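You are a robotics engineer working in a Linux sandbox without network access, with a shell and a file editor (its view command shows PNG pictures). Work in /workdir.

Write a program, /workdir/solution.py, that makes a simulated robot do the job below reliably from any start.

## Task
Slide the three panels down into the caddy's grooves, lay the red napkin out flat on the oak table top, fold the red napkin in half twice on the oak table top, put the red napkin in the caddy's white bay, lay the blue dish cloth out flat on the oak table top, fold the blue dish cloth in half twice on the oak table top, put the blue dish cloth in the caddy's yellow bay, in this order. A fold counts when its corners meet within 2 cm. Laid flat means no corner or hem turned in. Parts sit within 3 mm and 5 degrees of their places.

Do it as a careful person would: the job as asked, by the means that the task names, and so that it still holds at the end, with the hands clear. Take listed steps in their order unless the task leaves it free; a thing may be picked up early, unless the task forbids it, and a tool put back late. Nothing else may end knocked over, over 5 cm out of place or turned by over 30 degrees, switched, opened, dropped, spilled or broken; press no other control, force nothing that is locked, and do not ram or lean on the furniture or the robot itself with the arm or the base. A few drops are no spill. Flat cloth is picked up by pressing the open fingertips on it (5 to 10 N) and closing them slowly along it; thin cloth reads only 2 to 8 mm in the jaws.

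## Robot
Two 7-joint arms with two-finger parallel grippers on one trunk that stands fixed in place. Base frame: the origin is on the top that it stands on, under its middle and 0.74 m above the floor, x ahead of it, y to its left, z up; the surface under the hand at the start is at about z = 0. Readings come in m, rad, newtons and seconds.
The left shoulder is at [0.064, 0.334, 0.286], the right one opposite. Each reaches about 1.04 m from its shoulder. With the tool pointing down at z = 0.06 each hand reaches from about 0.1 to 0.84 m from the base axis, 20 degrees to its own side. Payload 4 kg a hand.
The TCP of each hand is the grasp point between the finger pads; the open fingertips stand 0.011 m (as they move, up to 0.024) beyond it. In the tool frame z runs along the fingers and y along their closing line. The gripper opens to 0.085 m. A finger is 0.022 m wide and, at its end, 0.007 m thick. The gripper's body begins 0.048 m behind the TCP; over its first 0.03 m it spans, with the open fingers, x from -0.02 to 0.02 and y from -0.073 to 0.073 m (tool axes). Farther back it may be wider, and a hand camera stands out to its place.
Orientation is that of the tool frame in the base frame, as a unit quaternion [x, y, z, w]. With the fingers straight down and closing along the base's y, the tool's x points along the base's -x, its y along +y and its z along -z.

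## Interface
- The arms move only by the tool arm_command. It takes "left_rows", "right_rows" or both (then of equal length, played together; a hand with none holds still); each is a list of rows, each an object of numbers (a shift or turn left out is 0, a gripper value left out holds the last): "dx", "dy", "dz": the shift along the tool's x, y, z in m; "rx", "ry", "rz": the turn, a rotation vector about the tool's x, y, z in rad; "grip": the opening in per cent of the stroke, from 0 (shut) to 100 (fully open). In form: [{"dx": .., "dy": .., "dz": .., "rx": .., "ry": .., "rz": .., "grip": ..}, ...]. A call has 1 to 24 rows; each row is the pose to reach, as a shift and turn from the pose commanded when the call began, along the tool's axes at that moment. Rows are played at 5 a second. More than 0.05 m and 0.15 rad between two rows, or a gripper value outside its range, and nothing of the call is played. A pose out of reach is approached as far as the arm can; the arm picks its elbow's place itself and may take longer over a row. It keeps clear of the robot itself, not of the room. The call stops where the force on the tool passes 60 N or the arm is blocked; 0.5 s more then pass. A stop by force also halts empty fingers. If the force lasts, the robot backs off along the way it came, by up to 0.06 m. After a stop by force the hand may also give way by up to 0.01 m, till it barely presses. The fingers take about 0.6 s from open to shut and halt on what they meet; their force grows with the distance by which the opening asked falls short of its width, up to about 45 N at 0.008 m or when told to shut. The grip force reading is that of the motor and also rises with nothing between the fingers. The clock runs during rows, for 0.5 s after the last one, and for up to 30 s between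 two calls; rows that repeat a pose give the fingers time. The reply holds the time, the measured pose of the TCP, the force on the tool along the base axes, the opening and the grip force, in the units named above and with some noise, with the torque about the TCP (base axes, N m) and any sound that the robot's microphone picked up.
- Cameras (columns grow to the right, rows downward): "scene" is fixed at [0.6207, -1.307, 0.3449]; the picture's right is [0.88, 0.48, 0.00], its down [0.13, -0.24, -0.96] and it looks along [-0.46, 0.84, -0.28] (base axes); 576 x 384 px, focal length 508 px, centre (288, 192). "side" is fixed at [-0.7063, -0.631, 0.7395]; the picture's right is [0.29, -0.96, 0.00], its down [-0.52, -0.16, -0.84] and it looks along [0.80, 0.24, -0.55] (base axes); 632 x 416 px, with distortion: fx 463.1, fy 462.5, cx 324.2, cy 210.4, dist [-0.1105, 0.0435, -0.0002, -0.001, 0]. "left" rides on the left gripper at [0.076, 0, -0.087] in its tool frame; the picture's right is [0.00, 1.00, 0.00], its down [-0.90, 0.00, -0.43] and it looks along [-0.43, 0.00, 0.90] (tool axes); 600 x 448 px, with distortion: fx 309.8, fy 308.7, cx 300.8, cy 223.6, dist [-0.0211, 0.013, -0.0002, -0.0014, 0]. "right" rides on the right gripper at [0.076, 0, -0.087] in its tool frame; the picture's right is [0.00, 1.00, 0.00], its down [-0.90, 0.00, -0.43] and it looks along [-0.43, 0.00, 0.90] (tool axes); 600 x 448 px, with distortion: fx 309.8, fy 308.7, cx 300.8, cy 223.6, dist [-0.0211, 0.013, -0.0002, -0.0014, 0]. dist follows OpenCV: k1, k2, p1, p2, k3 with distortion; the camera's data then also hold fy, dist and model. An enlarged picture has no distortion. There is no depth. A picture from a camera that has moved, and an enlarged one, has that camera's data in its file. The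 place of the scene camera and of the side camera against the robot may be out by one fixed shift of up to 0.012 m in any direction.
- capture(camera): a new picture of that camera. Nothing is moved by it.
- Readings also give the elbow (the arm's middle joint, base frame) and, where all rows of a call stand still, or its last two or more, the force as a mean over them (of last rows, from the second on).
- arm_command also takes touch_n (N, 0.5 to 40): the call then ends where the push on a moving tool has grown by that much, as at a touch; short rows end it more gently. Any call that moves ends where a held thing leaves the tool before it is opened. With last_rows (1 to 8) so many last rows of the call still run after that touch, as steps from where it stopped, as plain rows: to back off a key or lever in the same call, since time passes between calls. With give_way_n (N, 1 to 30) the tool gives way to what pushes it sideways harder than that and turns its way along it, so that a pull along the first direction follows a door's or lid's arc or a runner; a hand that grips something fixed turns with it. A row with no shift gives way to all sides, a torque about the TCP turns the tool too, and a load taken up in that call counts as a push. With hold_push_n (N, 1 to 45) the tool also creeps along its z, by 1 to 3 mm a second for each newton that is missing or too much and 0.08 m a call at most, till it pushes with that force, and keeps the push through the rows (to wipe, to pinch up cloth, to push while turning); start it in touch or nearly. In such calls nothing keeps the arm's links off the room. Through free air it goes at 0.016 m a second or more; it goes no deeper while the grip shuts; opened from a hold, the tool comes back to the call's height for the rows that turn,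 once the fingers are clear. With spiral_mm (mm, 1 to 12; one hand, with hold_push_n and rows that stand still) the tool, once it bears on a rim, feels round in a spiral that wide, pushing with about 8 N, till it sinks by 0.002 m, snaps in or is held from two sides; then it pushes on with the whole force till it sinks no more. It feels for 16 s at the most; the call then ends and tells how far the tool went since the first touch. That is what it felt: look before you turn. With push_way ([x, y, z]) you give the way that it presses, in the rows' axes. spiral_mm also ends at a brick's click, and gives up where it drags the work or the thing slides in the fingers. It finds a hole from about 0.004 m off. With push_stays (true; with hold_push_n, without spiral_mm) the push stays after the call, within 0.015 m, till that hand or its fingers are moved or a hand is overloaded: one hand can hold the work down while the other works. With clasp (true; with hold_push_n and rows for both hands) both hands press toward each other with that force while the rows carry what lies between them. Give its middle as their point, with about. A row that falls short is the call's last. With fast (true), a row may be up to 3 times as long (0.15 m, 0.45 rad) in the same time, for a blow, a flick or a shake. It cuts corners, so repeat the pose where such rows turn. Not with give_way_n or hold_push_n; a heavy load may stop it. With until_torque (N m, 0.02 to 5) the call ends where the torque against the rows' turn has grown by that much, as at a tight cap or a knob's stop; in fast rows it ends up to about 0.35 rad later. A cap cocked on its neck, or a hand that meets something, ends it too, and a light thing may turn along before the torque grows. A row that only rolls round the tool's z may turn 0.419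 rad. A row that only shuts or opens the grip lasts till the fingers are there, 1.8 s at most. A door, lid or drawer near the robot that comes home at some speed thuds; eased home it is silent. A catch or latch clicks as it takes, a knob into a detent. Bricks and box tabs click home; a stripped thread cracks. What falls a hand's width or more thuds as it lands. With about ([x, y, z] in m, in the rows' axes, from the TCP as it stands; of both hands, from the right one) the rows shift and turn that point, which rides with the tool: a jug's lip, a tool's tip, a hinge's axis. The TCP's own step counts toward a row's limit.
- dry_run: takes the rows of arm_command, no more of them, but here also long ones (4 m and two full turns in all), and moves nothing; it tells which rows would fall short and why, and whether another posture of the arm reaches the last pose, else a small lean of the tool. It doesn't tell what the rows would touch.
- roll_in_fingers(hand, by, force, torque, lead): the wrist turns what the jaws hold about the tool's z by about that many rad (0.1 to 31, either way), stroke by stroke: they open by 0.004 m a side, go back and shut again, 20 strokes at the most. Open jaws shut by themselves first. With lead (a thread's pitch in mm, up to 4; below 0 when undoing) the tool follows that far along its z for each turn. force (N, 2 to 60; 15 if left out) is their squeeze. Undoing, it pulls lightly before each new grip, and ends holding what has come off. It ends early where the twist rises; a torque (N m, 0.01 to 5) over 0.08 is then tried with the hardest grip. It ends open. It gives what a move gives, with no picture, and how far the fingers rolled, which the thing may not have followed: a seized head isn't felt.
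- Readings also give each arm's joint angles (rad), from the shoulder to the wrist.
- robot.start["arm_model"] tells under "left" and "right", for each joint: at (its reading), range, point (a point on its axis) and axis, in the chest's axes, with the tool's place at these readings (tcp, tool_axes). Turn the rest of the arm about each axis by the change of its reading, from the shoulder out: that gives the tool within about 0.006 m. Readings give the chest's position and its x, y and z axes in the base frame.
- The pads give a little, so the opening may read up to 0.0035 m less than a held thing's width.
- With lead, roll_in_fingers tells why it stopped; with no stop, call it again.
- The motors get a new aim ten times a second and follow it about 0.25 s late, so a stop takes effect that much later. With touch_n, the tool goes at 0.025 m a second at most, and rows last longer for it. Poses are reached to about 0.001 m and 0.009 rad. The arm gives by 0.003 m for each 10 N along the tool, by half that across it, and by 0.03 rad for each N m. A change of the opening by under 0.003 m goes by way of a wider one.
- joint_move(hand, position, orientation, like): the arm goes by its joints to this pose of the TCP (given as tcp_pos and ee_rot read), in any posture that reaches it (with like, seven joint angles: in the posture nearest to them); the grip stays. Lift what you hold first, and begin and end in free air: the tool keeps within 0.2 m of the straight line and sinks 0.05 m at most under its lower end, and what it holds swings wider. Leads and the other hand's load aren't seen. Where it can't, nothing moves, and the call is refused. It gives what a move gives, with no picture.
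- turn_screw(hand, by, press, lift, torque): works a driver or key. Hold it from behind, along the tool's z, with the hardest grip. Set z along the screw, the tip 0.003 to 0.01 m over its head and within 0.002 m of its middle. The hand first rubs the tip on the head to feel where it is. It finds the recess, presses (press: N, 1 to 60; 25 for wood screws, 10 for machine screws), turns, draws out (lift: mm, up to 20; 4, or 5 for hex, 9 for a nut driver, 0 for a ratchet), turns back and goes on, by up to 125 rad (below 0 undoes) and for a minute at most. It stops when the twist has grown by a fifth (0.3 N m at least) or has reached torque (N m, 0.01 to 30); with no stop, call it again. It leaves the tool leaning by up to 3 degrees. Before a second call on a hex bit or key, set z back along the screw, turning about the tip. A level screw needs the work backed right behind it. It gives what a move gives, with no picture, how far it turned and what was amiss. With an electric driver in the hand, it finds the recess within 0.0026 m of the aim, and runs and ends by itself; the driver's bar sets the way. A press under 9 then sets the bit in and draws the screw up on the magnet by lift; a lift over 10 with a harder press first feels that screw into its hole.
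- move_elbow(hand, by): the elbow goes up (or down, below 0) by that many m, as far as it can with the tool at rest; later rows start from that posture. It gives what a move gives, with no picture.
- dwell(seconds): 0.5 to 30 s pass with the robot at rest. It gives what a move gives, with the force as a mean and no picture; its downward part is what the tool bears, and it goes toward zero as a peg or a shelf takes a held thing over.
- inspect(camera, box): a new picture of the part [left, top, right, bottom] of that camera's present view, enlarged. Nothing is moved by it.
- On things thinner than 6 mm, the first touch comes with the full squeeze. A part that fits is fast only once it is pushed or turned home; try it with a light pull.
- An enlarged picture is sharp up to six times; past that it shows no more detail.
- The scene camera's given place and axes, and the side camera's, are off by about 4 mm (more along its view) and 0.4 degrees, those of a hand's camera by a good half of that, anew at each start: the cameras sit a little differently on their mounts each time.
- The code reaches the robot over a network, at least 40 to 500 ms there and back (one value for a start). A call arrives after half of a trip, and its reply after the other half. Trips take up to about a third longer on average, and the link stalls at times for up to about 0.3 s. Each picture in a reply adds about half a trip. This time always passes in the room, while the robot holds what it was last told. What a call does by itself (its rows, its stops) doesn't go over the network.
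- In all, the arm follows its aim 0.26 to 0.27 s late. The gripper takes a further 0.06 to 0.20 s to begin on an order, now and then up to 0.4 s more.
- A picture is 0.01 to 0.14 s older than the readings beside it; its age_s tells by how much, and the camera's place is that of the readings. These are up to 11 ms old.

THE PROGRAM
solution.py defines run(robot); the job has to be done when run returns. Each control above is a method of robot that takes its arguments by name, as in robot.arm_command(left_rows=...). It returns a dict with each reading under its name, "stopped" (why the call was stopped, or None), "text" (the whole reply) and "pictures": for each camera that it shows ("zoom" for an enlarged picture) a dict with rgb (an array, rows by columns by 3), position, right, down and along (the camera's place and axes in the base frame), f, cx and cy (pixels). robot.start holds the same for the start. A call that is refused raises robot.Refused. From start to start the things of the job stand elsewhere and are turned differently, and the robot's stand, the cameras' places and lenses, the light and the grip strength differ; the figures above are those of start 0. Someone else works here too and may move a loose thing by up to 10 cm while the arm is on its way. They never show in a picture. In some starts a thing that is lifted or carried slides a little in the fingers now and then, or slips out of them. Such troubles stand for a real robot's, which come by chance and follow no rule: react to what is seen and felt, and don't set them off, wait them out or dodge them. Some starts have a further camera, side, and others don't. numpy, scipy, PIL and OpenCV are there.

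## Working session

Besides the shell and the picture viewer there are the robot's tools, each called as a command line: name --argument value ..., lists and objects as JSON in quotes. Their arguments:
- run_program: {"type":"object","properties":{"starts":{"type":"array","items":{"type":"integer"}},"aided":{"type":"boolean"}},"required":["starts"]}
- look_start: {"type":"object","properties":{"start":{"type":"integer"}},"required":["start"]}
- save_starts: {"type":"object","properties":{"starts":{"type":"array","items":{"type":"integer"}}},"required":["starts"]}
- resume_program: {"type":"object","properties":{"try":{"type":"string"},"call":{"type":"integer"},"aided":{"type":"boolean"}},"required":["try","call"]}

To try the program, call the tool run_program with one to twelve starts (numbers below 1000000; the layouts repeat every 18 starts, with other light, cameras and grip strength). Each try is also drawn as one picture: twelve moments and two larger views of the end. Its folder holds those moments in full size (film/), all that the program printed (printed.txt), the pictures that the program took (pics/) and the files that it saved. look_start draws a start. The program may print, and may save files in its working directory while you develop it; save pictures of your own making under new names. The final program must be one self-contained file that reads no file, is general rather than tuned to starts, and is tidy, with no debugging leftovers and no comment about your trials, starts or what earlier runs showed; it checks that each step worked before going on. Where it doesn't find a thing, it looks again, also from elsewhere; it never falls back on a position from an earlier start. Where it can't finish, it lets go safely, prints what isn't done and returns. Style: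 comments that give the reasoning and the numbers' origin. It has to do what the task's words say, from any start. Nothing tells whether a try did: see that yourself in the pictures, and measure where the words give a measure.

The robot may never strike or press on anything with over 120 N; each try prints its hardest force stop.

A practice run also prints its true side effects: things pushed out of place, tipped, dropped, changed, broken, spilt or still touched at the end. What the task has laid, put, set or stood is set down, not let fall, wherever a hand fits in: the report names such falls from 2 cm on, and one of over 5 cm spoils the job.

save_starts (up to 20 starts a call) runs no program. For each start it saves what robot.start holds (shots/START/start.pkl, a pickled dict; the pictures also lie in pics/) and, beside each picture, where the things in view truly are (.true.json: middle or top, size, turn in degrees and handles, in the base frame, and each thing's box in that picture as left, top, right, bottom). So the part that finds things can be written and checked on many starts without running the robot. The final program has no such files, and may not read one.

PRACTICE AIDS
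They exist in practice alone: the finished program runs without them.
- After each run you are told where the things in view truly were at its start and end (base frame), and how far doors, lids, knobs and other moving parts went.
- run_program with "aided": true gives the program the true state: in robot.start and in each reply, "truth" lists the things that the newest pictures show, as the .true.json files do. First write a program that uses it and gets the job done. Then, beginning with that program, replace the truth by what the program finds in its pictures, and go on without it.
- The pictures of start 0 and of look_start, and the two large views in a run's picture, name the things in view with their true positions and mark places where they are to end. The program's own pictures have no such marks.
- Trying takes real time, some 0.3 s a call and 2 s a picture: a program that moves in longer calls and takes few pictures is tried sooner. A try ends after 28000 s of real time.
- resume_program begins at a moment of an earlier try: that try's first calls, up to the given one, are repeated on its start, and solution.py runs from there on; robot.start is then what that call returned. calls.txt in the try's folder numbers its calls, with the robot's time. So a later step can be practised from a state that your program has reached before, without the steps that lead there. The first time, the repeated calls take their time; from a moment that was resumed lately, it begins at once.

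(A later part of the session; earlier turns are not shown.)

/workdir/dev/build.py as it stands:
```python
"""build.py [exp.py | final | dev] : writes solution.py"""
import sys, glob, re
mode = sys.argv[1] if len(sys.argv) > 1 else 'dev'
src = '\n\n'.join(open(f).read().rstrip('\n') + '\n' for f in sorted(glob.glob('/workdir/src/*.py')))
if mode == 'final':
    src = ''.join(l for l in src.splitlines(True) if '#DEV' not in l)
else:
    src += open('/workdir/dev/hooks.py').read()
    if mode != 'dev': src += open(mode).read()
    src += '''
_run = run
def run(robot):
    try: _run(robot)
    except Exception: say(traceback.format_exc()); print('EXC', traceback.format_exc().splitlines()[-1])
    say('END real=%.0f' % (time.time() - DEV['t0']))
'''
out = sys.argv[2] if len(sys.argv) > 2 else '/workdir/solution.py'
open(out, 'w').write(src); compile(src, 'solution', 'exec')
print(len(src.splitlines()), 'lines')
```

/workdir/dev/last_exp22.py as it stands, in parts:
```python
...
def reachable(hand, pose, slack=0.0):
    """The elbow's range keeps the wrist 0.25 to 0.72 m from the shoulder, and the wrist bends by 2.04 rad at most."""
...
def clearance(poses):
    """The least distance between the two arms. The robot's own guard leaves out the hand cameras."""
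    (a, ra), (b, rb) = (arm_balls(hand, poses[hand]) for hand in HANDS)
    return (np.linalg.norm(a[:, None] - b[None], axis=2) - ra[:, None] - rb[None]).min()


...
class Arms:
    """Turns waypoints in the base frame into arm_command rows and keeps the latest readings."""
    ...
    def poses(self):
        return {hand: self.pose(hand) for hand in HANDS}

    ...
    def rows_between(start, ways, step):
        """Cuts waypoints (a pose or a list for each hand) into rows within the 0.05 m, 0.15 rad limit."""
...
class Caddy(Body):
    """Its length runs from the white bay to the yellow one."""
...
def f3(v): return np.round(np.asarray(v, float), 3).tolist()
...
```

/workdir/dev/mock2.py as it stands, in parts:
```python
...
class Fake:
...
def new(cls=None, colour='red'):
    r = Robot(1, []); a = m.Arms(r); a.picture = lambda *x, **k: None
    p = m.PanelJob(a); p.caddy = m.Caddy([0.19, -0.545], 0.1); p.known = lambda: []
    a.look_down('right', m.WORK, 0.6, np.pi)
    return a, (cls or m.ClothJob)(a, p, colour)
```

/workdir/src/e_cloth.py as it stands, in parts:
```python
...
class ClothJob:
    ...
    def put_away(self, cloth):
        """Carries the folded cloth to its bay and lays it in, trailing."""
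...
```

```bash
cd /workdir; cat src/d_panels.py
```

```text
# ---------------------------------------------------------------------------------------------
# Panels. Only the right hand reaches the caddy.
# ---------------------------------------------------------------------------------------------

GRIP_HEIGHT = TALL - 0.02        # TCP above a held panel's foot: the fingertips stay 6 mm above the stand's rails
PASS = 0.028                     # opening that passes over a panel and between its neighbours
OVERVIEWS = ((0.17, -0.66), (0.2, -0.8), (0.32, -0.5), (0.05, -0.6), (0.45, -0.7), (0.4, -0.2), (0.4, 0.1))
CLEAR_SPOT = np.array([0.42, -0.12])      # free oak, where a panel is set down to be taken anew


def gripper_points(gap):
    """Points on fingers, knuckles and camera housing (tool frame), at that opening."""
    tip, half = finger_length(gap), gap / 2
    slabs = [(0.011, half, half + 0.007, tip), (0.011, half, half + 0.009, tip - 0.015), (0.011, half, half + 0.016, tip - 0.033),
             (0.02, half, half + 0.03, -0.04), (0.02, 0.0, 0.073, -0.055)]
    points = [[x, side * y, z] for wide, inner, outer, z in slabs for side in (-1, 1)
              for x in np.linspace(-wide, wide, 5) for y in np.linspace(inner, outer, 4)]
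    return np.array(points + [[x, y, -0.06] for x in (0.05, 0.08, 0.11) for y in (-0.03, 0, 0.03)])


class PanelJob:
    """Slides the three panels into the caddy's grooves."""

    def __init__(self, arms):
        self.arms, self.caddy, self.stand = arms, None, None
        self.filled, self.standing = set(), []
        self.drags, self.missed, self.nudged = 0, False, False
        self.dice = np.random.default_rng(0)      # so that a second attempt is not the first one over again

    def look(self, xy, height=0.5, yaw=np.pi / 2):
        picture = self.arms.look_down('right', xy, height, yaw if xy[1] < -0.3 else np.pi)
        show(picture, 'look', True)  #DEV
        return picture

    def find_caddy(self):
        """Finds the caddy. Views half a turn apart also tell how the hand camera sits on its mount."""
        for xy in OVERVIEWS:
            pictures = [self.look(xy, 0.6)]
            caddy = Caddy.find(pictures[0], xy)
            if caddy is not None:
                pictures += [self.look(caddy.xy, 0.5, 1.45 * np.pi), self.look(caddy.xy - 0.04 * Y)]
                error = caddy.fit(pictures, calibrate=True)
                if caddy.match > 0.5:
                    self.caddy = caddy
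                    self.arms.camera_error['right'] = self.arms.camera_error.get('right', 0) + error
                    return
        raise GiveUp('the caddy is not to be seen')

    def look_at_caddy(self, along=0.0):
        picture, self.nudged = self.look(self.caddy.groove(along) - 0.04 * Y), False
        self.caddy.fit([picture])
        if self.caddy.match < 0.5:
            self.find_caddy()
            picture = self.look(self.caddy.groove(along) - 0.04 * Y)
        return picture

    def in_groove(self, index):
        return Panel(self.caddy.groove(index), self.caddy.yaw + np.pi / 2, FLOOR)

    def is_seated(self, index):
        """Seen at a slant, a panel's top stands out against oak or floor; 3 mm too high, it misses by a pixel or two."""
        picture = self.look_at_caddy(0.65 * np.sign(self.caddy.along[0]) * (index == 0))
        share = self.in_groove(index).edge_points(picture, 2)[3]
        say('seated?', index, share)  #DEV
        return share > 0.55

    def known(self):
        return [self.in_groove(index) for index in self.filled] + self.standing

    def known_green(self):
        return self.caddy.solids()[:-1] + [solid for panel in self.known() for solid in panel.solids()]

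    def standing_at(self, picture, xy, yaw):
        """The panel that stands near xy, in the stand or on the table, or None."""
        in_stand = self.stand is None or norm(xy - CLEAR_SPOT) > 0.2
        panel = Panel(xy, yaw, STAND if in_stand else 0.0)
        panel.fit([picture])
        return panel if panel.match > 0.6 else None

    def survey(self, places):
        """Looks at these places in turn till a panel is found. Returns a standing one, or the patch of a fallen one."""
        for xy in places:
            picture = self.look(xy, 0.5 if xy is places[0] else 0.6)
            shown = [panel for panel in self.standing if norm(panel.xy - xy) < 0.15]
            self.standing = [panel for panel in self.standing if panel not in shown]
            self.standing += filter(None, (self.standing_at(picture, panel.xy, panel.yaw) for panel in shown))
            for middle, length, width, _ in green_patches(picture, xy, self.known_green(), STAND + 0.045):
                if 0.17 < norm(length) < 0.23 and width < 0.045 and not self.caddy.height(middle):
                    self.standing += filter(None, [self.standing_at(picture, middle, heading(length))])
            if self.stand is None and len(self.standing) == 3:
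                self.stand = Stand(np.mean([panel.xy for panel in self.standing], 0), self.standing[0].yaw)
            patches = green_patches(picture, xy, self.known_green(), 0.02)
            say('survey', f3(xy), len(self.standing), [round(p[3] * 1e4, 1) for p in patches])  #DEV
            if patches and patches[0][3] > 0.0008:
                return patches[0]
            if self.standing and (len(self.standing) + len(self.filled) >= 3 or xy is places[-1]):
                return None
        raise GiveUp('no panel is to be seen')

    def holds(self, hand, width):
        return abs(self.arms.width(hand) - width + 0.001) < 0.004      # the pads give a little

    def holds_something(self, hand):
        return 0.004 < self.arms.width(hand) < 0.075 and self.arms.reading[hand + '_grip_force'] > 5

    def take(self, panel, lean):
        """Grips a standing panel at the middle of its top and draws it up."""
        yaw = np.pi + wrap(panel.yaw, np.pi)

        def grip(rise, gap=None):
            return Pose(at(panel.xy, panel.foot + GRIP_HEIGHT + rise), yaw, -lean * direction(yaw), gap)
        self.arms.travel({'right': grip(0.055, PASS)})
        self.arms.move({'right': grip(0.055)})
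        before = panel.xy.copy()
        panel.fit([self.arms.picture('right')])
        if panel.match < 0.6 or norm(panel.xy - before) > 0.008:
            raise Trouble('the panel is not where it was')
        yaw = np.pi + wrap(panel.yaw, np.pi)
        self.arms.move({'right': [grip(0.04), grip(0)]}, step=0.01, touch_n=5)
        if self.arms.pose('right').p[2] > grip(0.003).p[2]:
            raise Trouble('the fingers met something')
        self.arms.move({'right': [grip(0, gap) for gap in (0.02, 0.012, 0, 0)]})
        if not self.holds('right', THICK):
            raise Trouble('the grip missed the panel')
        self.standing.remove(panel)
        self.arms.move({'right': grip(0.03)}, step=0.015)

    def slide_in(self, index, lean):
        """One end first, as there is about 0.5 mm of play and a push on one end turns the panel in the pads.

        The end under the camera goes in 8 mm lower and 5 mm short of its groove's back. Drawn up to
        that back, it brings the other end over its groove. The loose caddy yields by what is left."""
        arms = self.arms
        yaw = np.pi / 2 + wrap(self.caddy.yaw, np.pi)
        out, tilt = -direction(yaw), 0.04
        corner = self.caddy.groove(index) + (LONG / 2 - 0.005) * out

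        def pose(z, aside=0.0, swing=0.0, tilt=tilt):
            """With the leading corner at height z, and the other end swung round it."""
            u = turned(out, swing / LONG)
            return Pose(at(corner + aside * perp(out) - (LONG / 2 - GRIP_HEIGHT * tilt) * u, z + GRIP_HEIGHT + LONG / 2 * tilt),
                        yaw + swing / LONG, (lean + tilt) * u)

        def height():
            return arms.pose('right').p[2] - pose(0).p[2]

        def lower(z):
            return arms.move({'right': pose(z)}, step=0.004, touch_n=1.8)

        def twist():
            return np.array(arms.reading['right_ft_torque'][:2]) @ perp(out)

        sweep = np.array([0.25, 0.5, 0.75, 1, 1, 0.65, 0.35, 0, -0.25, -0.5, -0.75, -1, -1, -0.5, 0, 0])
        arms.travel({'right': pose(RIM + 0.05)})
        dev_carry(self)  #DEV
        arms.move({'right': pose(RIM + 0.05)})
        if self.caddy.edge_points(arms.picture('right'), 4)[3] < 0.4:
            raise Trouble('the caddy is not where it was')
        rim = None      # the height at which the second end rests on the rim
        for attempt in range(9):
            # A weak grip lets the panel turn before a touch is felt, so the torque is heeded too.
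            if not lower(RIM - 0.016 if rim is None else rim - 0.007) and abs(twist()) < 0.1:
                break
            arms.bear('right', [arms.pose('right')] * 4, 2)
            z = height()
            if z > RIM + 0.008:
                raise Trouble('the panel has slid down in the fingers')
            say('slide', attempt, 'z %.1f T %.2f' % (1e3 * (z - RIM), twist()))  #DEV
            if twist() < -0.08:       # the leading end bears: feel sideways for its groove
                arms.bear('right', [pose(z, aside=(0.002 + 0.0003 * attempt) * s) for s in sweep], 2)
            elif twist() > 0.06 or z < RIM - 0.008:
                if rim is not None:
                    arms.bear('right', [pose(z, swing=(0.002 + 0.0003 * attempt) * s) for s in sweep], 2)
                    if height() < rim - 0.004:
                        break
                rim, z = z if rim is None else rim, z + 0.001
                arms.move({'right': pose(z)})
                start, corner = arms.pose('right').p[:2], corner + 0.011 * out
                arms.move({'right': pose(z)}, step=0.0012, touch_n=2)
                corner = corner + ((arms.pose('right').p[:2] - start) @ out - 0.011) * out
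                say('  drawn %.1f' % (1e3 * (arms.pose('right').p[:2] - start) @ out))  #DEV
        else:
            raise Trouble('the panel does not enter')
        arms.move({'right': [pose(height(), tilt=0), pose(FLOOR - 0.005, tilt=0)]}, step=0.004, touch_n=10)
        true_panel(arms, 'seat')  #DEV
        self.release('right', PASS)

    def release(self, hand, gap):
        now = self.arms.pose(hand)
        half_way = (gap + self.arms.width(hand)) / 2
        self.arms.move({hand: [now.but(gap=half_way), now.but(gap=gap), now, now.but(p=now.p - 0.05 * now.R[:, 2])]}, step=0.025)

    def lift(self, hand):
        """A panel weighs 1 N; one that pulls harder is fast in the caddy, and is let go of."""
        start = self.arms.pose(hand)
        if self.arms.move({hand: start.but(rise=0.05)}, step=0.005, touch_n=4):
            state(self.arms, 'lift')  #DEV
            self.arms.move({hand: start}, step=0.005)
            self.release(hand, min(self.arms.width(hand) + 0.02, STROKE))
            raise Trouble('the panel is stuck')

    def set_down(self, hand, pose, gap):
        """Takes what the hand holds to that pose, lowers it till it bears and lets go."""
        self.arms.travel({hand: pose.but(z=0.13), OTHER[hand]: ASIDE[OTHER[hand]]})
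        self.arms.move({hand: pose.but(z=0.022)}, step=0.005, touch_n=8)
        self.release(hand, gap)

    def grips_on_fallen(self, middle, axes):
        """Grips on a panel that lies anyhow: over its foot and top edge, or on its faces.

        Each is (cost, how far the hand would run into things, pose, width, whether ready to hand over)."""
        along, normal, up = axes.T
        around = [self.caddy] + self.known() + [self.stand] * (self.stand is not None)
        grips = []
        for closing, width, down, reach, depths in ((up, TALL, normal, THICK / 2, (0.024, 0.016, 0.011, 0.0075)),
                                                    (normal, THICK, up, TALL / 2, (0.035, 0.027, 0.02))):
            down, gap = -down * np.sign(down[2]), min(width + 0.018, STROKE)
            points = gripper_points(gap)
            roll = np.clip(np.arctan2(closing[2], -down[2]), -0.5, 0.5)      # what would set the fingers upright
            for x, pitch, turn, depth, side in product((0, 0.02, -0.02, 0.034, -0.034, 0.045, -0.045), (0, 0.3, -0.3),
                                                       (0, roll / 2, roll), depths, (1, -1)):
                y = side * (np.cos(turn) * closing + np.sin(turn) * down)
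                z = np.cos(pitch) * (np.cos(turn) * down - np.sin(turn) * closing) + np.sin(pitch) * along
                tips = middle + x * along + (depth - reach + abs(np.sin(turn)) * width / 2) * z
                pose = Pose.from_axes(tips - finger_length(gap) * z, np.stack([np.cross(y, z), y, z], 1), gap)
                low = yaw_range('right', pose)[0]
                pose = pose.but(yaw=low + (pose.yaw - low) % (2 * np.pi))
                if z[2] < -0.6 and all(reachable('right', p) for p in (pose, pose.but(z=CRUISE))):
                    body = pose.p + points @ pose.R.T
                    sunk = max(0.0, (np.max([thing.height(body[:, :2]) for thing in around], 0) - body[:, 2]).max())
                    # Flat, with its top edge at the tool's -y and gripped off its middle, it leaves room for the left hand.
                    ready = width == TALL and side < 0 and pitch == turn == 0 and abs(x) == 0.034 and abs(normal[2]) > 0.99
                    grips.append((300 * sunk + 10 * abs(x) + abs(pitch) + abs(turn) + z[2] - 10 * depth - ready, sunk, pose, width, ready))
        return grips

    def drag_free(self, middle, axes):
        """Presses shut fingertips on a panel that leaves the jaws no room, and draws it toward more room."""
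        offset = middle[:2] - self.caddy.xy
        aside, along = offset @ perp(self.caddy.along), unit(axes[:2, 0]) * np.sign(axes[0, 0])
        if abs(aside) < BEAM:
            way = [0.03 * unit(self.caddy.groove(0.5 * np.sign(offset @ self.caddy.along)) - middle[:2])]
        else:       # out of the lane between caddy and stand, then away from the caddy
            out = max(0.04, 0.27 - middle[0]) * along
            way = [out, out + 0.03 * np.sign(aside) * perp(self.caddy.along)]
        pose = fingertips(middle, middle[2], np.pi + wrap(heading(along), np.pi), gap=0.0)
        self.arms.travel({'right': pose.but(rise=0.04)})
        self.arms.move({'right': pose.but(rise=-0.005)}, step=0.005, touch_n=3)
        self.arms.bear('right', [self.arms.pose('right').but(shift=shift) for shift in [0 * X] + way], 5, step=0.008)

    def rescue(self, patch):
        """Gets a panel that has fallen or jammed a step nearer to standing on clear oak. Returns where to look next."""
        xy, length = patch[:2]
        pictures = [self.look(xy + shift, 0.45) for shift in (-0.11 * X - 0.03 * Y, 0.11 * X - 0.03 * Y, 0.1 * Y)]
        middle, axes, share = fit_fallen(pictures, self.known_green(), xy, heading(length))
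        for index in {-1, 0, 1} - self.filled:      # it may have dropped right into a groove
            if norm(middle - at(self.caddy.groove(index), FLOOR + TALL / 2)) < 0.02 and self.is_seated(index):
                self.filled.add(index)
                return []
        if share < 0.6:
            raise Trouble('something green is there, but no panel')
        grips, self.nudged = self.grips_on_fallen(middle, axes), True      # the caddy is loose, and may shift in the rescue
        dev_fallen(self, pictures, middle, axes, share, grips)  #DEV
        _, sunk, pose, width, ready = min(grips, key=lambda grip: grip[0] + 0.05 * self.dice.random(), default=(0, 1, 0, 0, 0))
        if sunk > 0.003 + 0.004 * self.drags or self.missed:
            self.drags, self.missed = self.drags + 1, False
            self.drag_free(middle, axes)
            return [self.arms.pose('right').p[:2]]
        back, self.missed = -pose.R[:, 2], True
        self.arms.travel({'right': pose.but(p=pose.p + 0.06 * back)})
        beyond = np.clip((pose.p - middle) @ back + 0.001 + (TALL - width) / 2, 0.002, 0.01)      # deeper, if there is room after all
        self.arms.move({'right': [pose.but(p=pose.p + 0.02 * back), pose.but(p=pose.p - beyond * back)]}, step=0.006, touch_n=5)
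        now = self.arms.pose('right')
        self.arms.move({'right': [now.but(p=now.p + (0.001 + finger_length(max(gap, width)) - finger_length(pose.gap)) * back, gap=gap)
                                  for gap in (pose.gap - 0.006, pose.gap - 0.012, width, width - 0.015, width - 0.015)]})
        state(self.arms, 'rescue grip')  #DEV
        if self.arms.width('right') < max(width - 0.01, 0.004) or self.arms.width('right') > width + 0.006:
            self.release('right', pose.gap)
            raise Trouble('the grip missed the panel')
        self.drags, self.missed = 0, False
        self.lift('right')
        if ready:
            self.hand_over(pose.R.T @ (middle - now.p))
        elif width == TALL:      # laid flat on clear oak, it is ready for that grip
            self.set_down('right', Pose(at(CLEAR_SPOT, 0), np.pi, gap=None).but(lean=self.level_lean(pose.R.T @ axes[:, 1])), STROKE)
        else:                    # held upright it just stands; held upside down it is tipped over
            self.set_down('right', Pose(at(CLEAR_SPOT, 0), np.pi, UPRIGHT if axes[2, 2] > 0 else 0.5 * Y), 0.06)
        return [CLEAR_SPOT]

    @staticmethod
    def level_lean(normal):
        """The lean at which a hand at yaw pi holds a panel level, given the panel's normal in the tool frame."""
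        return np.array([normal[0], -normal[1]]) * np.sign(normal[2])

    def hand_over(self, middle):
        """The right hand turns a panel that it holds by its edges upright; the left takes it and stands it up."""
        upright = Pose(at(CLEAR_SPOT + 0.09 * Y, 0.15), np.pi, -np.pi / 2 * Y)
        self.arms.travel({'right': upright.but(z=CRUISE, lean=UPRIGHT), 'left': ASIDE['left']})
        self.arms.move({'right': upright})
        p, R = self.arms.frame('right')
        spot = p + R @ (middle + [0.021 * np.sign(middle[0]), 0, 0])      # 55 mm from the right hand's finger
        grip = Pose(at(spot, spot[2] - TALL / 2 + GRIP_HEIGHT), np.pi, gap=0.035)
        self.arms.move({'left': [grip.but(shift=0.12 * Y, rise=0.08), grip.but(rise=0.06)]})
        self.arms.move({'left': grip}, step=0.01, touch_n=5)
        self.arms.move({'left': [self.arms.pose('left').but(gap=gap) for gap in (0.025, 0.015, 0, 0)]})
        state(self.arms, 'handed')  #DEV
        if not self.holds('left', THICK):
            raise Trouble('the left hand missed the panel')
        self.release('right', STROKE)
        self.arms.move({'right': [upright.but(shift=-0.12 * Y), ASIDE['right'].but(z=0.2, yaw=np.pi)]})
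        self.set_down('left', Pose(at(CLEAR_SPOT + 0.06 * Y, 0), np.pi), 0.05)

    def free_hands(self):
        """After trouble: an empty hand makes way, and what a hand still holds is set down on clear oak."""
        holding = [hand for hand in HANDS if self.holds_something(hand)]
        if len(holding) == 2:
            self.release(holding.pop(), STROKE)
        for hand in holding:
            other = self.arms.pose(OTHER[hand])
            self.arms.move({OTHER[hand]: other.but(shift=0.06 * SIDE[OTHER[hand]] * Y, z=max(other.p[2], CRUISE))})
            if self.arms.pose(hand).p[2] < 0.1:
                self.lift(hand)
            self.set_down(hand, Pose(at(CLEAR_SPOT, 0), np.pi), min(self.arms.width(hand) + 0.04, STROKE))

    def fill_next(self):
        """Takes the standing panel nearest to hand to the free groove nearest to the robot. Returns where to look next."""
        index = min({-1, 0, 1} - self.filled, key=lambda index: self.caddy.groove(index)[0])
        if self.nudged:
            self.look_at_caddy()
        yaw = np.pi / 2 + wrap(self.caddy.yaw, np.pi)
        # Close to its own base the arm needs the wrist tipped outward, in the panel's plane.
        lean = next((lean for lean in np.arange(0, 0.6, 0.05)
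                     if reachable('right', Pose(at(self.caddy.groove(index), 0.06), yaw, -lean * direction(yaw)))), 0.0)
        self.take(min(self.standing, key=lambda panel: (panel.foot, norm(panel.xy - self.caddy.xy))), lean)
        self.slide_in(index, lean)
        if not self.is_seated(index):
            return [self.caddy.groove(0.0 if index else 0.7)]
        self.filled.add(index)
        return []

    def run(self):
        places, upset = [np.array(OVERVIEWS[1])], False
        for _ in range(24):
            try:
                if upset:
                    self.free_hands()
                    self.arms.park()
                if self.caddy is None:
                    self.find_caddy()
                elif upset:
                    self.look_at_caddy()
                upset = False
                patch = self.survey(places + [np.array(xy) for xy in OVERVIEWS]) if places or not self.standing else None
                places = self.fill_next() if patch is None else self.rescue(patch)
                if len(self.filled) == 3:
                    return
            except Trouble as trouble:
                say('TROUBLE', trouble); state(self.arms, 'grip force %s' % self.arms.reading['right_grip_force'])  #DEV
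                places, upset = [self.arms.pose('right').p[:2]] * (not self.holds_something('right')) + [CLEAR_SPOT], True
        raise GiveUp('%d of the panels are in their grooves' % len(self.filled))
```

```bash
cd /workdir; cat dev/t45.py; echo ------; cat dev/t47.py; echo -----; cat dev/mock2.py; echo ----; cat dev/mock.py; cat dev/pre.txt
```

```text
exec(open('/workdir/dev/mock2.py').read())
_move=m.Arms.move; worst=[9,[]]
def move(s,ways,step=0.04,**o):
    rows=s.rows_between(s.poses(),ways,step)
    c=min(m.clearance({**s.poses(),**r}) for r in rows); worst[0]=min(worst[0],c)
    for r in rows:
        for h,p in r.items():
            if not m.reachable(h,p,0.1): worst[1].append((h,m.f3(p.p),round(p.yaw,2),m.f3(p.lean)))
    r=_move(s,ways,step,**o)
    return True if o.get('touch_n',0)>=15 else r
m.Arms.move=move
for h in m.HANDS:
    a,j=new(); a.park(); worst[:]=[9,[]]; t=a.reading['clock']; j.unhook(h); a.park(); print('unhook',h,round(worst[0],3),worst[1][:3],a.reading['clock']-t)
for ang in (-0.15,0,0.15):
  for c in ((0.41,0),(0.43,0.02),(0.39,-0.02)):
    a,j=new(); j.folds=1; worst[:]=[9,[]]; j.fold(Fake(ang,0.276,0.138,c)); print('fold2',ang,c,j.folds,round(worst[0],3),worst[1][:3])
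q=Fake(0,0.276,0.138); _,g,lifts,lays=j.plan_fold(q,m.Y,(0.018,0.042),0.26,m.X)
for st in [g,lifts[0],lifts[-1]]+lays:
    T={h:st[h].p+m.finger_length(st[h].gap or 0)*st[h].R[:,2] for h in m.HANDS}
    print([(m.f3(T[h]),round(st[h].yaw,2),m.f3(st[h].lean)) for h in m.HANDS],round(m.norm(T['left']-T['right']),4),round(m.clearance(st),3))
a,j=new(); j.folds=0; worst[:]=[9,[]]; j.fold(Fake(0.1,0.276,0.276)); print('fold1',j.folds,round(worst[0],3),worst[1][:3])
------
exec(open('/workdir/dev/mock2.py').read())
for ang in (-0.2,0,0.2):
  for k in range(5):
    a,j=new(m.Job); j.k=k
    try:
        j.put_away(Fake(ang,0.138,0.138)); print(ang,k,'ok',round(a.reading['clock']))
    except m.Trouble as t: print(ang,k,t)
a,j=new(m.Job); j.folds=1; j.fold(Fake(0.0,0.276,0.138)); print('fold ok')
-----
"""exec this: gives m (solution module), new() -> (arms, job), Fake(angle, a, b, centre)"""
import sys, os, pickle, numpy as np, cv2, importlib.util, time
src = open('/workdir/dev/mock.py').read().split("os.makedirs('/tmp/mock'")[0]; exec(src)
os.makedirs('/tmp/mock', exist_ok=True); os.chdir('/tmp/mock')
spec = importlib.util.spec_from_file_location('sol', '/workdir/solution.py'); m = importlib.util.module_from_spec(spec); spec.loader.exec_module(m)
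for name in ('peek', 'draw', 'show'): setattr(m, name, lambda *a, **k: None)
class Fake:
    def __init__(s, ang, a, b, c=None):
        c = m.WORK if c is None else np.array(c); u = m.direction(ang); v = m.perp(u); s.centre = c; s.area = a * b
        s.corners = np.array([c - u * a / 2 - v * b / 2, c + u * a / 2 - v * b / 2, c + u * a / 2 + v * b / 2, c - u * a / 2 + v * b / 2])
        s.edges = np.roll(s.corners, -1, 0) - s.corners; s.sides = np.linalg.norm(s.edges, axis=1); s.u = u
    axis = m.Quad.axis
    def quad(s): return s
    def stripes(s): return s.u
def new(cls=None, colour='red'):
    r = Robot(1, []); a = m.Arms(r); a.picture = lambda *x, **k: None
    p = m.PanelJob(a); p.caddy = m.Caddy([0.19, -0.545], 0.1); p.known = lambda: []
    a.look_down('right', m.WORK, 0.6, np.pi)
    return a, (cls or m.ClothJob)(a, p, colour)
----
"""kinematic stand-in for the robot: mock.py start picfile... (pictures are handed out in turn for look_down)"""
import sys, os, pickle, numpy as np, cv2, importlib.util
from scipy.spatial.transform import Rotation as Rot
class Refused(Exception): pass
class Robot:
    Refused = Refused
    def __init__(s, k, pics):
        s.start = pickle.load(open(f'/workdir/shots/{k}/start.pkl', 'rb')); s.r = dict(s.start); s.pics = pics; s.i = 0
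    def arm_command(s, touch_n=None, hold_push_n=None, **kw):
        if touch_n and s.r["left_tcp_pos"][2] > 0.2 and "left_rows" in kw: return dict(s.r, stopped="as much as was asked", text="")
        stopped = None; r = dict(s.r); n = 0
        for h, y0, sg in (('left', .33, 1), ('right', -.33, -1)):
            rows = kw.get(h + '_rows')
            if not rows: continue
            assert 1 <= len(rows) <= 24; n = len(rows)
            p0 = np.array(r[h + '_tcp_pos']); R0 = Rot.from_quat(r[h + '_ee_rot']); lp, lR = p0, R0
            for row in rows:
                p = p0 + R0.apply([row.get(k, 0) for k in ('dx', 'dy', 'dz')]); R = R0 * Rot.from_rotvec([row.get(k, 0) for k in ('rx', 'ry', 'rz')])
                if np.linalg.norm(p - lp) > 0.05 or (lR.inv() * R).magnitude() > 0.15: raise Refused('step %s %s' % (np.linalg.norm(p - lp), (lR.inv() * R).magnitude()))
                if p[2] < 0.024 and touch_n: p[2] = 0.025; stopped = 'as much as was asked'
                M = R.as_matrix(); w = p - 0.3095 * M[:, 2]; d = np.linalg.norm(w - [0.06, y0, 0.286])
                if not 0.25 < d < 0.725: print('REACH', h, p.round(3), round(d, 3))
                if p[2] < 0.017: print('LOW', h, p.round(3))
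                w0 = lp - 0.3095 * lR.as_matrix()[:, 2]
                dy = -(lR.inv() * R).as_rotvec()[2] - (np.arctan2(w[1] - y0, w[0] - .06) - np.arctan2(w0[1] - y0, w0[0] - .06))
                j = list(r[h + '_joint angles']); j[6] -= sg * dy; r[h + '_joint angles'] = j
                if abs(j[6]) > 3.12: print('J7', h, p.round(3), round(j[6], 2))
                if 'grip' in row: r[h + "_gripper_width"] = max(float(os.environ.get("W", 0.002)), row['grip'] * 0.00085)
                lp, lR = p, R
            r[h + '_tcp_pos'] = lp.tolist(); r[h + '_ee_rot'] = lR.as_quat().tolist()
            r[h + '_elbow'] = m.elbow(h, m.Pose.from_axes(lp, lR.as_matrix())).tolist(); r[h + '_grip_force'] = 30 * (r[h + '_gripper_width'] < 0.0025)
        r['clock'] += n / 5 + 0.8; r['stopped'] = stopped; r['text'] = ''; s.r = r
        return r
    def capture(s, camera): return dict(pictures={camera: s.start['pictures'][camera]}, text='', stopped=None)
    def inspect(s, camera, box):
        if s.i >= len(s.pics): raise KeyboardInterrupt
        f = s.pics[s.i]
        if box == [122, 0, 478, 266]: s.i += 1
        p = pickle.load(open(f, 'rb'))
        if p['rgb'].ndim < 3: p['rgb'] = cv2.imdecode(p['rgb'], 1)
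        return dict(pictures=dict(zoom=p), text='', stopped=None)
os.makedirs('/tmp/mock', exist_ok=True); pics = [os.path.abspath(f) for f in sys.argv[2:]]; os.chdir('/tmp/mock'); os.system('rm -f *')
spec = importlib.util.spec_from_file_location('sol', '/workdir/solution.py'); m = importlib.util.module_from_spec(spec); spec.loader.exec_module(m)
exec(os.environ.get('PRE', ''), m.__dict__)
try: m.run(Robot(int(sys.argv[1]), pics))
except KeyboardInterrupt: pass
print(open('log.txt').read()[-6000:])
def _r(self): self.caddy = Caddy([0.19, -0.545], 0.1); self.filled = {-1, 0, 1}; self.stand = Stand([0.08, -0.82], 0)
PanelJob.run = _r
PanelJob.look_at_caddy = lambda s: None
```

```bash
cd /workdir; grep -l Traceback runs/*/log.txt | head -30; python3 dev/build.py dev; cat > dev/t50.py <<'EOF'
exec(open('/workdir/dev/mock2.py').read())
_move=m.Arms.move; worst=[9,[]]
def move(s,ways,step=0.04,**o):
    rows=s.rows_between(s.poses(),ways,step)
    c=min(m.clearance({**s.poses(),**r}) for r in rows); worst[0]=min(worst[0],c)
    for r in rows:
        for h,p in r.items():
            if not m.reachable(h,p,0.1): worst[1].append((h,m.f3(p.p),round(p.yaw,2),m.f3(p.lean)))
    return _move(s,ways,step,**o)
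m.Arms.move=move
m.Caddy.edge_points=lambda *a:(0,0,0,1)
for colour in ('red','blue'):
 for ang in (-0.2,0,0.2):
  for c in ((0.41,0),(0.44,0.03),(0.38,-0.03)):
    a,j=new(colour=colour); worst[:]=[9,[]]
    try:
        j.put_away(Fake(ang,0.138,0.138,c)); print(colour,ang,c,'ok',round(a.reading['clock']),round(worst[0],3),worst[1][:2])
    except m.Trouble as t: print(ang,c,t)
EOF
W=0.004 python3 dev/t50.py; W=0.003 python3 dev/t45.py
```

```text
runs/005_start12/log.txt
runs/006_start3/log.txt
runs/009_start5/log.txt
runs/011_start1/log.txt
runs/011_start5/log.txt
runs/014_start18/log.txt
runs/014_start20/log.txt
runs/022_start60/log.txt
runs/022_start61/log.txt
runs/022_start62/log.txt
runs/022_start63/log.txt
runs/022_start64/log.txt
runs/022_start65/log.txt
runs/022_start66/log.txt
runs/022_start67/log.txt
runs/022_start68/log.txt
runs/022_start69/log.txt
runs/022_start70/log.txt
runs/022_start71/log.txt
1857 lines
red -0.2 (0.41, 0) ok 47 0.033 []
red -0.2 (0.44, 0.03) ok 47 0.033 []
red -0.2 (0.38, -0.03) ok 47 0.033 []
red 0 (0.41, 0) ok 47 0.033 []
red 0 (0.44, 0.03) ok 47 0.033 []
red 0 (0.38, -0.03) ok 46 0.033 []
red 0.2 (0.41, 0) ok 46 0.033 []
red 0.2 (0.44, 0.03) ok 46 0.033 []
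red 0.2 (0.38, -0.03) ok 46 0.033 []
blue -0.2 (0.41, 0) ok 46 0.033 []
blue -0.2 (0.44, 0.03) ok 46 0.033 []
blue -0.2 (0.38, -0.03) ok 46 0.033 []
blue 0 (0.41, 0) ok 46 0.033 []
blue 0 (0.44, 0.03) ok 46 0.033 []
blue 0 (0.38, -0.03) ok 46 0.033 []
blue 0.2 (0.41, 0) ok 45 0.033 []
blue 0.2 (0.44, 0.03) ok 46 0.033 []
blue 0.2 (0.38, -0.03) ok 45 0.033 []
unhook left 0.026 [] 124.40000000000005
unhook right 0.026 [] 125.40000000000005
fold2 -0.15 (0.41, 0) 1 0.035 [('left', [0.497, 0.055, 0.064], np.float64(4.71), [0.5, 0.26])]
fold2 -0.15 (0.43, 0.02) 1 0.035 [('left', [0.497, 0.055, 0.064], np.float64(4.71), [0.5, 0.26])]
fold2 -0.15 (0.39, -0.02) 1 0.035 [('left', [0.497, 0.055, 0.064], np.float64(4.71), [0.5, 0.26])]
fold2 0 (0.41, 0) 1 0.035 [('left', [0.497, 0.055, 0.064], np.float64(4.71), [0.5, 0.26])]
fold2 0 (0.43, 0.02) 1 0.035 [('left', [0.497, 0.055, 0.064], np.float64(4.71), [0.5, 0.26])]
fold2 0 (0.39, -0.02) 1 0.035 [('left', [0.497, 0.055, 0.064], np.float64(4.71), [0.5, 0.26])]
fold2 0.15 (0.41, 0) 1 0.035 [('left', [0.497, 0.055, 0.064], np.float64(4.71), [0.5, 0.26])]
fold2 0.15 (0.43, 0.02) 1 0.035 [('left', [0.497, 0.055, 0.064], np.float64(4.71), [0.5, 0.26])]
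fold2 0.15 (0.39, -0.02) 1 0.035 [('left', [0.497, 0.055, 0.064], np.float64(4.71), [0.5, 0.26])]
[([0.41, 0.051, 0.0], np.float64(4.71), [0.0, 0.26]), ([0.41, -0.027, 0.0], np.float64(1.57), [0.0, -0.26])] 0.078 0.05
[([0.41, 0.051, 0.163], np.float64(4.71), [0.0, 0.26]), ([0.41, -0.022, 0.143], np.float64(1.57), [0.0, -0.182])] 0.0757 0.039
[([0.28, 0.051, 0.163], np.float64(4.71), [0.0, 0.26]), ([0.28, -0.022, 0.143], np.float64(1.57), [0.0, -0.182])] 0.0757 0.039
[([0.29, 0.051, 0.133], np.float64(4.71), [0.0, 0.26]), ([0.29, -0.022, 0.113], np.float64(1.57), [0.0, -0.182])] 0.0757 0.039
[([0.39, 0.051, 0.045], np.float64(4.71), [0.39, 0.26]), ([0.382, -0.022, 0.027], np.float64(1.57), [0.39, -0.182])] 0.0757 0.037
[([0.42, 0.051, 0.019], np.float64(4.71), [0.5, 0.26]), ([0.4, -0.022, 0.019], np.float64(1.57), [0.5, -0.182])] 0.0757 0.037
[([0.45, 0.051, 0.013], np.float64(4.71), [0.5, 0.26]), ([0.43, -0.022, 0.013], np.float64(1.57), [0.5, -0.182])] 0.0757 0.037
fold1 0 0.038 []
```

```bash
cd /workdir; cat src/a_core.py
```

```text
import re
from itertools import combinations, product

import cv2
import numpy as np
from scipy.optimize import least_squares, minimize
from scipy.spatial.transform import Rotation

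# ---------------------------------------------------------------------------------------------
# Geometry. Metres, radians and newtons, in the base frame.
# ---------------------------------------------------------------------------------------------

HANDS = ('left', 'right')
OTHER = {'left': 'right', 'right': 'left'}
SIDE = {'left': 1, 'right': -1}
BASE = {'left': np.array([0.06, 0.33]), 'right': np.array([0.06, -0.33])}    # the arms' first axes
SHOULDER_Z, UPPER_ARM, FOREARM, HAND = 0.286, 0.42, 0.314, 0.31              # from the arm model
CAMERA = np.array([0.076, 0.0, -0.087])      # the hand camera in the tool frame
TIP = 0.025                                  # TCP height at which half-shut fingertips touch the table
STROKE = 0.085
EMPTY = 0.0005                               # shut jaws read up to 0.3 mm, one layer of cloth 0.7 mm
WALL_X = 0.70                                # a wall stands behind the table's far edge
CRUISE = 0.17                                # TCP height that clears everything on the table
UPRIGHT = np.zeros(2)
X, Y = np.array([1.0, 0.0]), np.array([0.0, 1.0])
WORK = np.array([0.41, 0.0])                 # the middle of the free oak that both hands reach


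class Trouble(Exception):
    """A move did not go as planned; the step that asked for it lets go and looks again."""


class GiveUp(Exception):
    """A step has used up its attempts."""


def unit(v):
    v = np.asarray(v, float)
    return v / (np.linalg.norm(v) + 1e-12)


def norm(v):
    return float(np.linalg.norm(v))


def perp(v):
    return np.array([-v[1], v[0]])


def heading(v):
    return float(np.arctan2(v[1], v[0]))


def direction(angle):
    return np.array([np.cos(angle), np.sin(angle)])


def wrap(angle, period=2 * np.pi):
    return (angle + period / 2) % period - period / 2


def turned(v, angle):
    return np.cos(angle) * np.asarray(v) + np.sin(angle) * perp(v)


def at(xy, z):
    return np.array([xy[0], xy[1], z], float)


class Pose:
    """A hand's pose: TCP, yaw, lean and jaw opening (None holds the last one).

    At yaw 0 the jaws close along y and the camera is on the -x side. The lean is a level vector
    that points the way the wrist is tipped; its length is the angle from the vertical."""

    def __init__(self, p, yaw, lean=UPRIGHT, gap=None):
        self.p, self.yaw, self.lean, self.gap = np.array(p, float), yaw, np.array(lean, float), gap

    @property
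    def R(self):
        tip = Rotation.from_rotvec(at(perp(self.lean), 0)) * Rotation.from_rotvec([0, 0, self.yaw])
        return tip.as_matrix() @ np.diag([-1.0, 1.0, -1.0])

    @classmethod
    def from_axes(cls, p, R, gap=None):
        pose = cls(p, 0.0, unit(-R[:2, 2]) * np.arccos(np.clip(-R[2, 2], -1, 1)), gap)
        return pose.but(yaw=-Rotation.from_matrix(pose.R.T @ R).as_rotvec()[2])

    def but(self, xy=None, z=None, shift=(0, 0), rise=0.0, **changes):
        p = at(self.p if xy is None else xy, self.p[2] if z is None else z) + at(shift, rise)
        return Pose(**{'p': p, 'yaw': self.yaw, 'lean': self.lean, 'gap': self.gap, **changes})

    def toward(self, other, f):
        return Pose(self.p + f * (other.p - self.p), self.yaw + f * (other.yaw - self.yaw),
                    self.lean + f * (other.lean - self.lean), other.gap)


def finger_length(gap):
    """How far the fingertips stand beyond the TCP: they swing on 57 mm links, back by 13 mm when open."""
    return 0.0245 - 0.057 * (1 - np.sqrt(1 - (gap / 0.114 - 0.09) ** 2))


def fingertips(xy, height, yaw, lean=UPRIGHT, gap=None):
    """The pose that puts the fingertips over xy, that high above the table."""
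    pose = Pose(at(xy, height), yaw, lean, gap)
    return pose.but(p=pose.p - finger_length(gap or 0.0) * pose.R[:, 2])


def wrist(pose):
    return pose.p - HAND * pose.R[:, 2]


def elbow(hand, pose):
    """The arm carries its elbow up."""
    shoulder = at(BASE[hand], SHOULDER_Z)
    span, u = norm(wrist(pose) - shoulder), unit(wrist(pose) - shoulder)
    along = np.clip((UPPER_ARM ** 2 - FOREARM ** 2 + span ** 2) / (2 * span), -UPPER_ARM, UPPER_ARM)
    return shoulder + along * u + np.sqrt(UPPER_ARM ** 2 - along ** 2) * unit([0, 0, 1] - u[2] * u)


def bearing(hand, pose):
    return heading(wrist(pose)[:2] - BASE[hand])


def yaw_range(hand, pose):
    """The last joint has one turn of travel, which ends where the camera faces the arm's base."""
    return bearing(hand, pose) + 0.17, bearing(hand, pose) + 2 * np.pi - 0.17


def joint_angles(hand, pose):
    """The posture with the elbow up, exact for a hand that leans in the arm's plane."""
    upper, fore = elbow(hand, pose) - at(BASE[hand], SHOULDER_Z), wrist(pose) - elbow(hand, pose)
    turn = bearing(hand, pose)
    bends = [np.arccos(np.clip(unit(a) @ unit(b), -1, 1)) for a, b in ((upper, fore), (fore, pose.R[:, 2]))]
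    return [-SIDE[hand] * turn, np.arctan2(upper[:2] @ direction(turn), upper[2]), 0.0, bends[0], 0.0, bends[1],
            SIDE[hand] * (turn + np.pi - pose.yaw)]


def reachable(hand, pose, slack=0.0):
    """The elbow's range keeps the wrist 0.25 to 0.72 m from the shoulder, and the wrist bends by 2.04 rad at most."""
    low, high = yaw_range(hand, pose)
    far = max(wrist(pose)[0] + 0.06, (pose.p + pose.R @ CAMERA)[0] + 0.04)
    near = min(norm(p[:2] - BASE[hand]) for p in (pose.p, wrist(pose)))
    span = norm(wrist(pose) - at(BASE[hand], SHOULDER_Z))
    return (0.26 < span < 0.71 and near > 0.13 and far < WALL_X and low - slack <= pose.yaw <= high + slack
            and joint_angles(hand, pose)[5] < 2.02)


def ease(hand, pose):
    """How far the wrist is from the end of its reach, and from where the arm starts to twist."""
    return min(0.71 - norm(wrist(pose) - at(BASE[hand], SHOULDER_Z)), norm(wrist(pose)[:2] - BASE[hand]) - 0.25)


def round_base(hand, a, b):
    """Waypoints from a to b. A wide swing keeps 0.4 m from the arm's base: nearer in, the arm twists its elbow aside."""
    turn = bearing(hand, b) - bearing(hand, a)
    way = []
    for f in (0.1, 0.3, 0.5, 0.7, 0.9):
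        pose = a.toward(b, f)
        offset, least = wrist(pose)[:2] - BASE[hand], min(0.4, 0.45 * abs(turn)) * (1.0 if 0.2 < f < 0.8 else 0.85)
        way.append(pose if norm(offset) > least else pose.but(shift=least * direction(bearing(hand, a) + f * turn) - offset))
    return way + [b]


def yaws_for(hand, xy, closing, lean=UPRIGHT, z=TIP):
    """The yaws at which the hand can stand at xy with its jaws closing along the given line."""
    yaws = heading(closing) + np.pi / 2 + np.pi * np.arange(-3, 4)
    return [yaw for yaw in yaws if reachable(hand, Pose(at(xy, z), yaw, lean))]


# Spheres (x, y, z, radius; tool frame) round fingers, knuckles, wrist and camera housing.
HAND_BALLS = np.array([
    [0, 0.03, -0.005, 0.02], [0, -0.03, -0.005, 0.02], [0, 0.047, -0.06, 0.027], [0, -0.047, -0.06, 0.027],
    [0, 0, -0.1, 0.045], [0, 0, -0.15, 0.047], [0, 0, -0.2, 0.047], [0, 0, -0.25, 0.047], [0, 0, -0.31, 0.06],
    [0.078, 0, -0.095, 0.04], [0.055, 0.028, -0.165, 0.027], [0.055, -0.028, -0.165, 0.027]])


def arm_balls(hand, pose):
    """Spheres along a whole arm."""
    w, e, shoulder = wrist(pose), elbow(hand, pose), at(BASE[hand], SHOULDER_Z)
    t = np.linspace(0, 1, 7)[1:, None]
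    centres = np.vstack([pose.p + HAND_BALLS[:, :3] @ pose.R.T, w + (e - w) * t, e + (shoulder - e) * t])
    return centres, np.r_[HAND_BALLS[:, 3], [0.048] * 12]


def clearance(poses):
    """The least distance between the two arms. The robot's own guard leaves out the hand cameras."""
    (a, ra), (b, rb) = (arm_balls(hand, poses[hand]) for hand in HANDS)
    return (np.linalg.norm(a[:, None] - b[None], axis=2) - ra[:, None] - rb[None]).min()


# ---------------------------------------------------------------------------------------------
# Moving the arms
# ---------------------------------------------------------------------------------------------

# Well inside the table's edges, so that whatever still hangs from a finger would land on the table.
PARKED = {'left': Pose([0.40, 0.24, 0.3], 1.25 * np.pi, gap=STROKE),
          'right': Pose([0.42, -0.3, 0.3], 0.75 * np.pi, gap=STROKE)}
ASIDE = {'left': PARKED['left'].but(xy=(0.38, 0.46)), 'right': PARKED['right'].but(xy=(0.42, -0.46))}      # out of the other arm's way


def stand_aside(hand, yaw):
    return ASIDE[hand].but(yaw=np.clip(yaw, *yaw_range(hand, ASIDE[hand])), gap=None)


def drawing_apart(poses):
    """Stages that take the hands from each other and toward their own sides, each the best of a few short steps."""
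    def merit(stage):
        return min(clearance(stage), 0.08) + 0.25 * (stage['left'].p - stage['right'].p)[1]

    stages = [poses]
    while merit(stages[-1]) < 0.16 and len(stages) < 16:      # reached with 0.08 m of room and 0.32 m between the hands
        steps = [(hand, stages[-1][hand].but(shift=0.035 * direction(k * np.pi / 4))) for hand in HANDS for k in range(8)]
        stages.append(max(({**stages[-1], hand: pose} for hand, pose in steps if reachable(hand, pose, np.pi)), key=merit, default=poses))
    return stages


def crossings(start, end):
    """Orders in which two hands can get from start to end: at once, in turn, or with one or both stepping aside."""
    aside, swung = ({h: stand_aside(h, poses[h].yaw) for h in HANDS} for poses in (start, end))
    yield [end]
    for first, second in OTHER.items():
        yield [{first: end[first], second: start[second]}, end]
        yield [{first: start[first], second: aside[second]}, {first: end[first], second: swung[second]}, end]
        yield [aside, swung, {first: end[first], second: swung[second]}, end]


class Arms:
    """Turns waypoints in the base frame into arm_command rows and keeps the latest readings."""

    def __init__(self, robot):
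        self.robot, self.reading = robot, robot.start
        self.camera_error, self.oak = {}, {}

    def call(self, control, **arguments):
        try:
            reply = getattr(self.robot, control)(**arguments)
        except self.robot.Refused as refusal:
            raise Trouble('%s refused: %s' % (control, refusal))
        if 'left_tcp_pos' in reply:
            self.reading = reply
        dev_call(self, control, reply)  #DEV
        return reply

    def width(self, hand):
        return self.reading[hand + '_gripper_width']

    def holding(self):
        return [hand for hand in HANDS if self.width(hand) > EMPTY and self.reading[hand + '_grip_force'] > 5]

    def force(self, hand):
        return np.array(self.reading.get(hand + '_mean force', self.reading[hand + '_ft_force']), float)

    def frame(self, hand):
        return np.array(self.reading[hand + '_tcp_pos'], float), Rotation.from_quat(self.reading[hand + '_ee_rot']).as_matrix()

    def pose(self, hand):
        pose = Pose.from_axes(*self.frame(hand))
        # The last joint's reading tells which of the yaws a full turn apart this one is.
        rough = bearing(hand, pose) + np.pi - SIDE[hand] * self.reading[hand + '_joint angles'][6]
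        return pose.but(yaw=rough + wrap(pose.yaw - rough))

    def tips(self, hand):
        p, R = self.frame(hand)
        return p + finger_length(self.width(hand)) * R[:, 2]

    def poses(self):
        return {hand: self.pose(hand) for hand in HANDS}

    @staticmethod
    def rows_between(start, ways, step):
        """Cuts waypoints (a pose or a list for each hand) into rows within the 0.05 m, 0.15 rad limit."""
        ways = {hand: way if isinstance(way, list) else [way] for hand, way in ways.items()}
        rows, now = [], start
        for k in range(max(map(len, ways.values()))):
            goal = {hand: way[min(k, len(way) - 1)] for hand, way in ways.items()}
            count = max(max(norm(g.p - now[h].p) / step, np.hypot(g.yaw - now[h].yaw, norm(g.lean - now[h].lean)) / 0.13)
                        for h, g in goal.items())
            count = max(1, int(np.ceil(count)))
            rows += [{h: now[h].toward(g, i / count) for h, g in goal.items()} for i in range(1, count + 1)]
            now = goal
        return rows

    def move(self, ways, step=0.04, **options):
        """Plays the waypoints at `step` metres a row (5 rows a second). Returns True if a touch ended it."""
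        rows = self.rows_between(self.poses(), ways, step)
        if min(clearance({**self.poses(), **row}) for row in rows) < min(0.005, clearance(self.poses()) - 0.003):
            raise Trouble('the arms would meet')
        while rows:
            part = rows[:int(np.ceil(len(rows) / np.ceil(len(rows) / 24)))]
            holding = self.holding()
            commands = {hand + '_rows': [self.row(hand, row[hand]) for row in part] for hand in ways}
            stopped = self.call('arm_command', **commands, **options)['stopped']
            off = max(norm(self.pose(hand).p - part[-1][hand].p) for hand in ways)
            if stopped and 'as much as was asked' in stopped:
                return True
            if stopped and 'left the tool' in stopped and set(holding) <= set(self.holding()):
                # A loop of cloth has only given way to fewer layers: go on from that row.
                rows = rows[int(re.search(r'\d+', stopped)[0]) - 1:]
                rows = self.rows_between(self.poses(), rows[0], step) + rows[1:]
            elif stopped or (off > (0.015 if len(part) == len(rows) else 0.05) and 'hold_push_n' not in options):
                raise Trouble(stopped or 'a hand fell short')
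            else:
                rows = rows[len(part):]
        return False

    def row(self, hand, pose):
        p, R = self.frame(hand)
        values = np.r_[R.T @ (pose.p - p), Rotation.from_matrix(R.T @ pose.R).as_rotvec()]
        row = dict(zip(('dx', 'dy', 'dz', 'rx', 'ry', 'rz'), map(float, values)))
        if pose.gap is not None:
            row['grip'] = float(np.clip(100 * pose.gap / STROKE, 0, 100))
        return row

    def travel(self, goals):
        """Takes the hands up, across and to their goals, in the shortest of the orders that keep the arms apart."""
        now = self.poses()
        up = {h: now[h].but(z=max(now[h].p[2], CRUISE)) for h in HANDS}
        over = {**up, **{h: g.but(z=max(g.p[2], CRUISE)) for h, g in goals.items()}}
        lift = [up] * any(now[h].p[2] < CRUISE - 0.005 for h in HANDS)
        sink = [{**over, **goals}] * any(g.p[2] < CRUISE for g in goals.values())
        room, options = min(0.03, min(map(clearance, [up, over] + sink)) - 0.003), []
        for parting in (lambda poses: [poses], drawing_apart):      # hands side by side part first, and come together last
            (*leaving, start), (*arriving, end) = parting(up), parting(over)
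            for plan in crossings(start, end):
                stages = lift + (leaving + [start])[1:]
                for a, b in zip([start] + plan, plan):
                    swings = any(abs(bearing(h, b[h]) - bearing(h, a[h])) > 0.5 for h in HANDS)
                    stages += [dict(zip(HANDS, pair)) for pair in zip(*(round_base(h, a[h], b[h]) for h in HANDS))] if swings else [b]
                ways = {h: [stage[h] for stage in stages + arriving[::-1] + sink] for h in HANDS}
                rows = self.rows_between(now, ways, 0.045)
                options.append((max(0.0, room - min(map(clearance, rows))), len(rows), ways))
                if len(plan) == 1 and not options[-1][0]:
                    break
            shortfall, _, ways = min(options, key=lambda option: option[:2])
            if not shortfall:
                break
        self.move(ways, step=0.045)

    def untwist(self, hand, pose):
        """The arm picks its elbow's place itself. If that has wandered aside, goes to the pose with the elbow up."""
        angles = self.reading[hand + '_joint angles']
        if abs(angles[2]) > 1.5 or norm(self.reading[hand + '_elbow'] - elbow(hand, self.pose(hand))) > 0.12:
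            say('UNTWIST', hand, angles)  #DEV
            self.call('joint_move', hand=hand, position=pose.p.tolist(), orientation=Rotation.from_matrix(pose.R).as_quat().tolist(),
                      like=[float(angle) for angle in joint_angles(hand, pose)])
            say('UNTWISTED', self.reading[hand + '_joint angles'])  #DEV

    def park(self):
        """Takes the empty hands up and aside, also from a posture in which plain rows fall short."""
        try:
            self.travel({hand: PARKED[hand].but(gap=None) for hand in HANDS})
        except Trouble as trouble:
            say('PARK', trouble)  #DEV
        for hand in HANDS:
            self.untwist(hand, PARKED[hand])

    def picture(self, camera, box=None):
        if box is None:
            picture = self.call('capture', camera=camera)['pictures'][camera]
        else:
            picture = self.call('inspect', camera=camera, box=[int(v) for v in box])['pictures']['zoom']
        # A camera's first picture is a wide one; a later close-up may show too little oak to go by.
        own = oak_tints(picture['rgb'])
        first = self.oak.setdefault(camera, own)
        oak = (first[0], first[1], max(first[2], own[2]))      # the exposure adapts from picture to picture
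        return corrected({**picture, 'oak': oak}, self.camera_error.get(camera, np.zeros(6)))

    def look_down(self, hand, xy, height, yaw):
        """A picture from above xy, or as near to there as the arm gets. The frame's upper part is clear of the fingers."""
        gap = None if hand in self.holding() else STROKE
        views = (Pose(at(xy + pull * unit(PARKED[hand].p[:2] - xy), height), yaw + turn, 0.2 * direction(yaw + turn), gap)
                 for pull in np.arange(0, 0.6, 0.02) for turn in np.pi * np.array([0, 1, -1, 0.5, -0.5]))
        pose = next(pose for pose in (view.but(p=view.p - view.R @ CAMERA) for view in views) if reachable(hand, pose))
        self.travel({hand: pose, OTHER[hand]: PARKED[OTHER[hand]]})
        self.untwist(hand, pose)
        self.untwist(OTHER[hand], PARKED[OTHER[hand]])
        self.move({hand: pose})      # one row at rest, so that picture and readings agree
        return self.picture(hand, [122, 0, 478, 266])

    def bear(self, hand, way, push, step=0.04):
        """Plays the waypoints while the tool keeps up that push straight down."""
        self.move({hand: way}, step, hold_push_n=push, push_way=(-self.frame(hand)[1][2]).tolist())
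```

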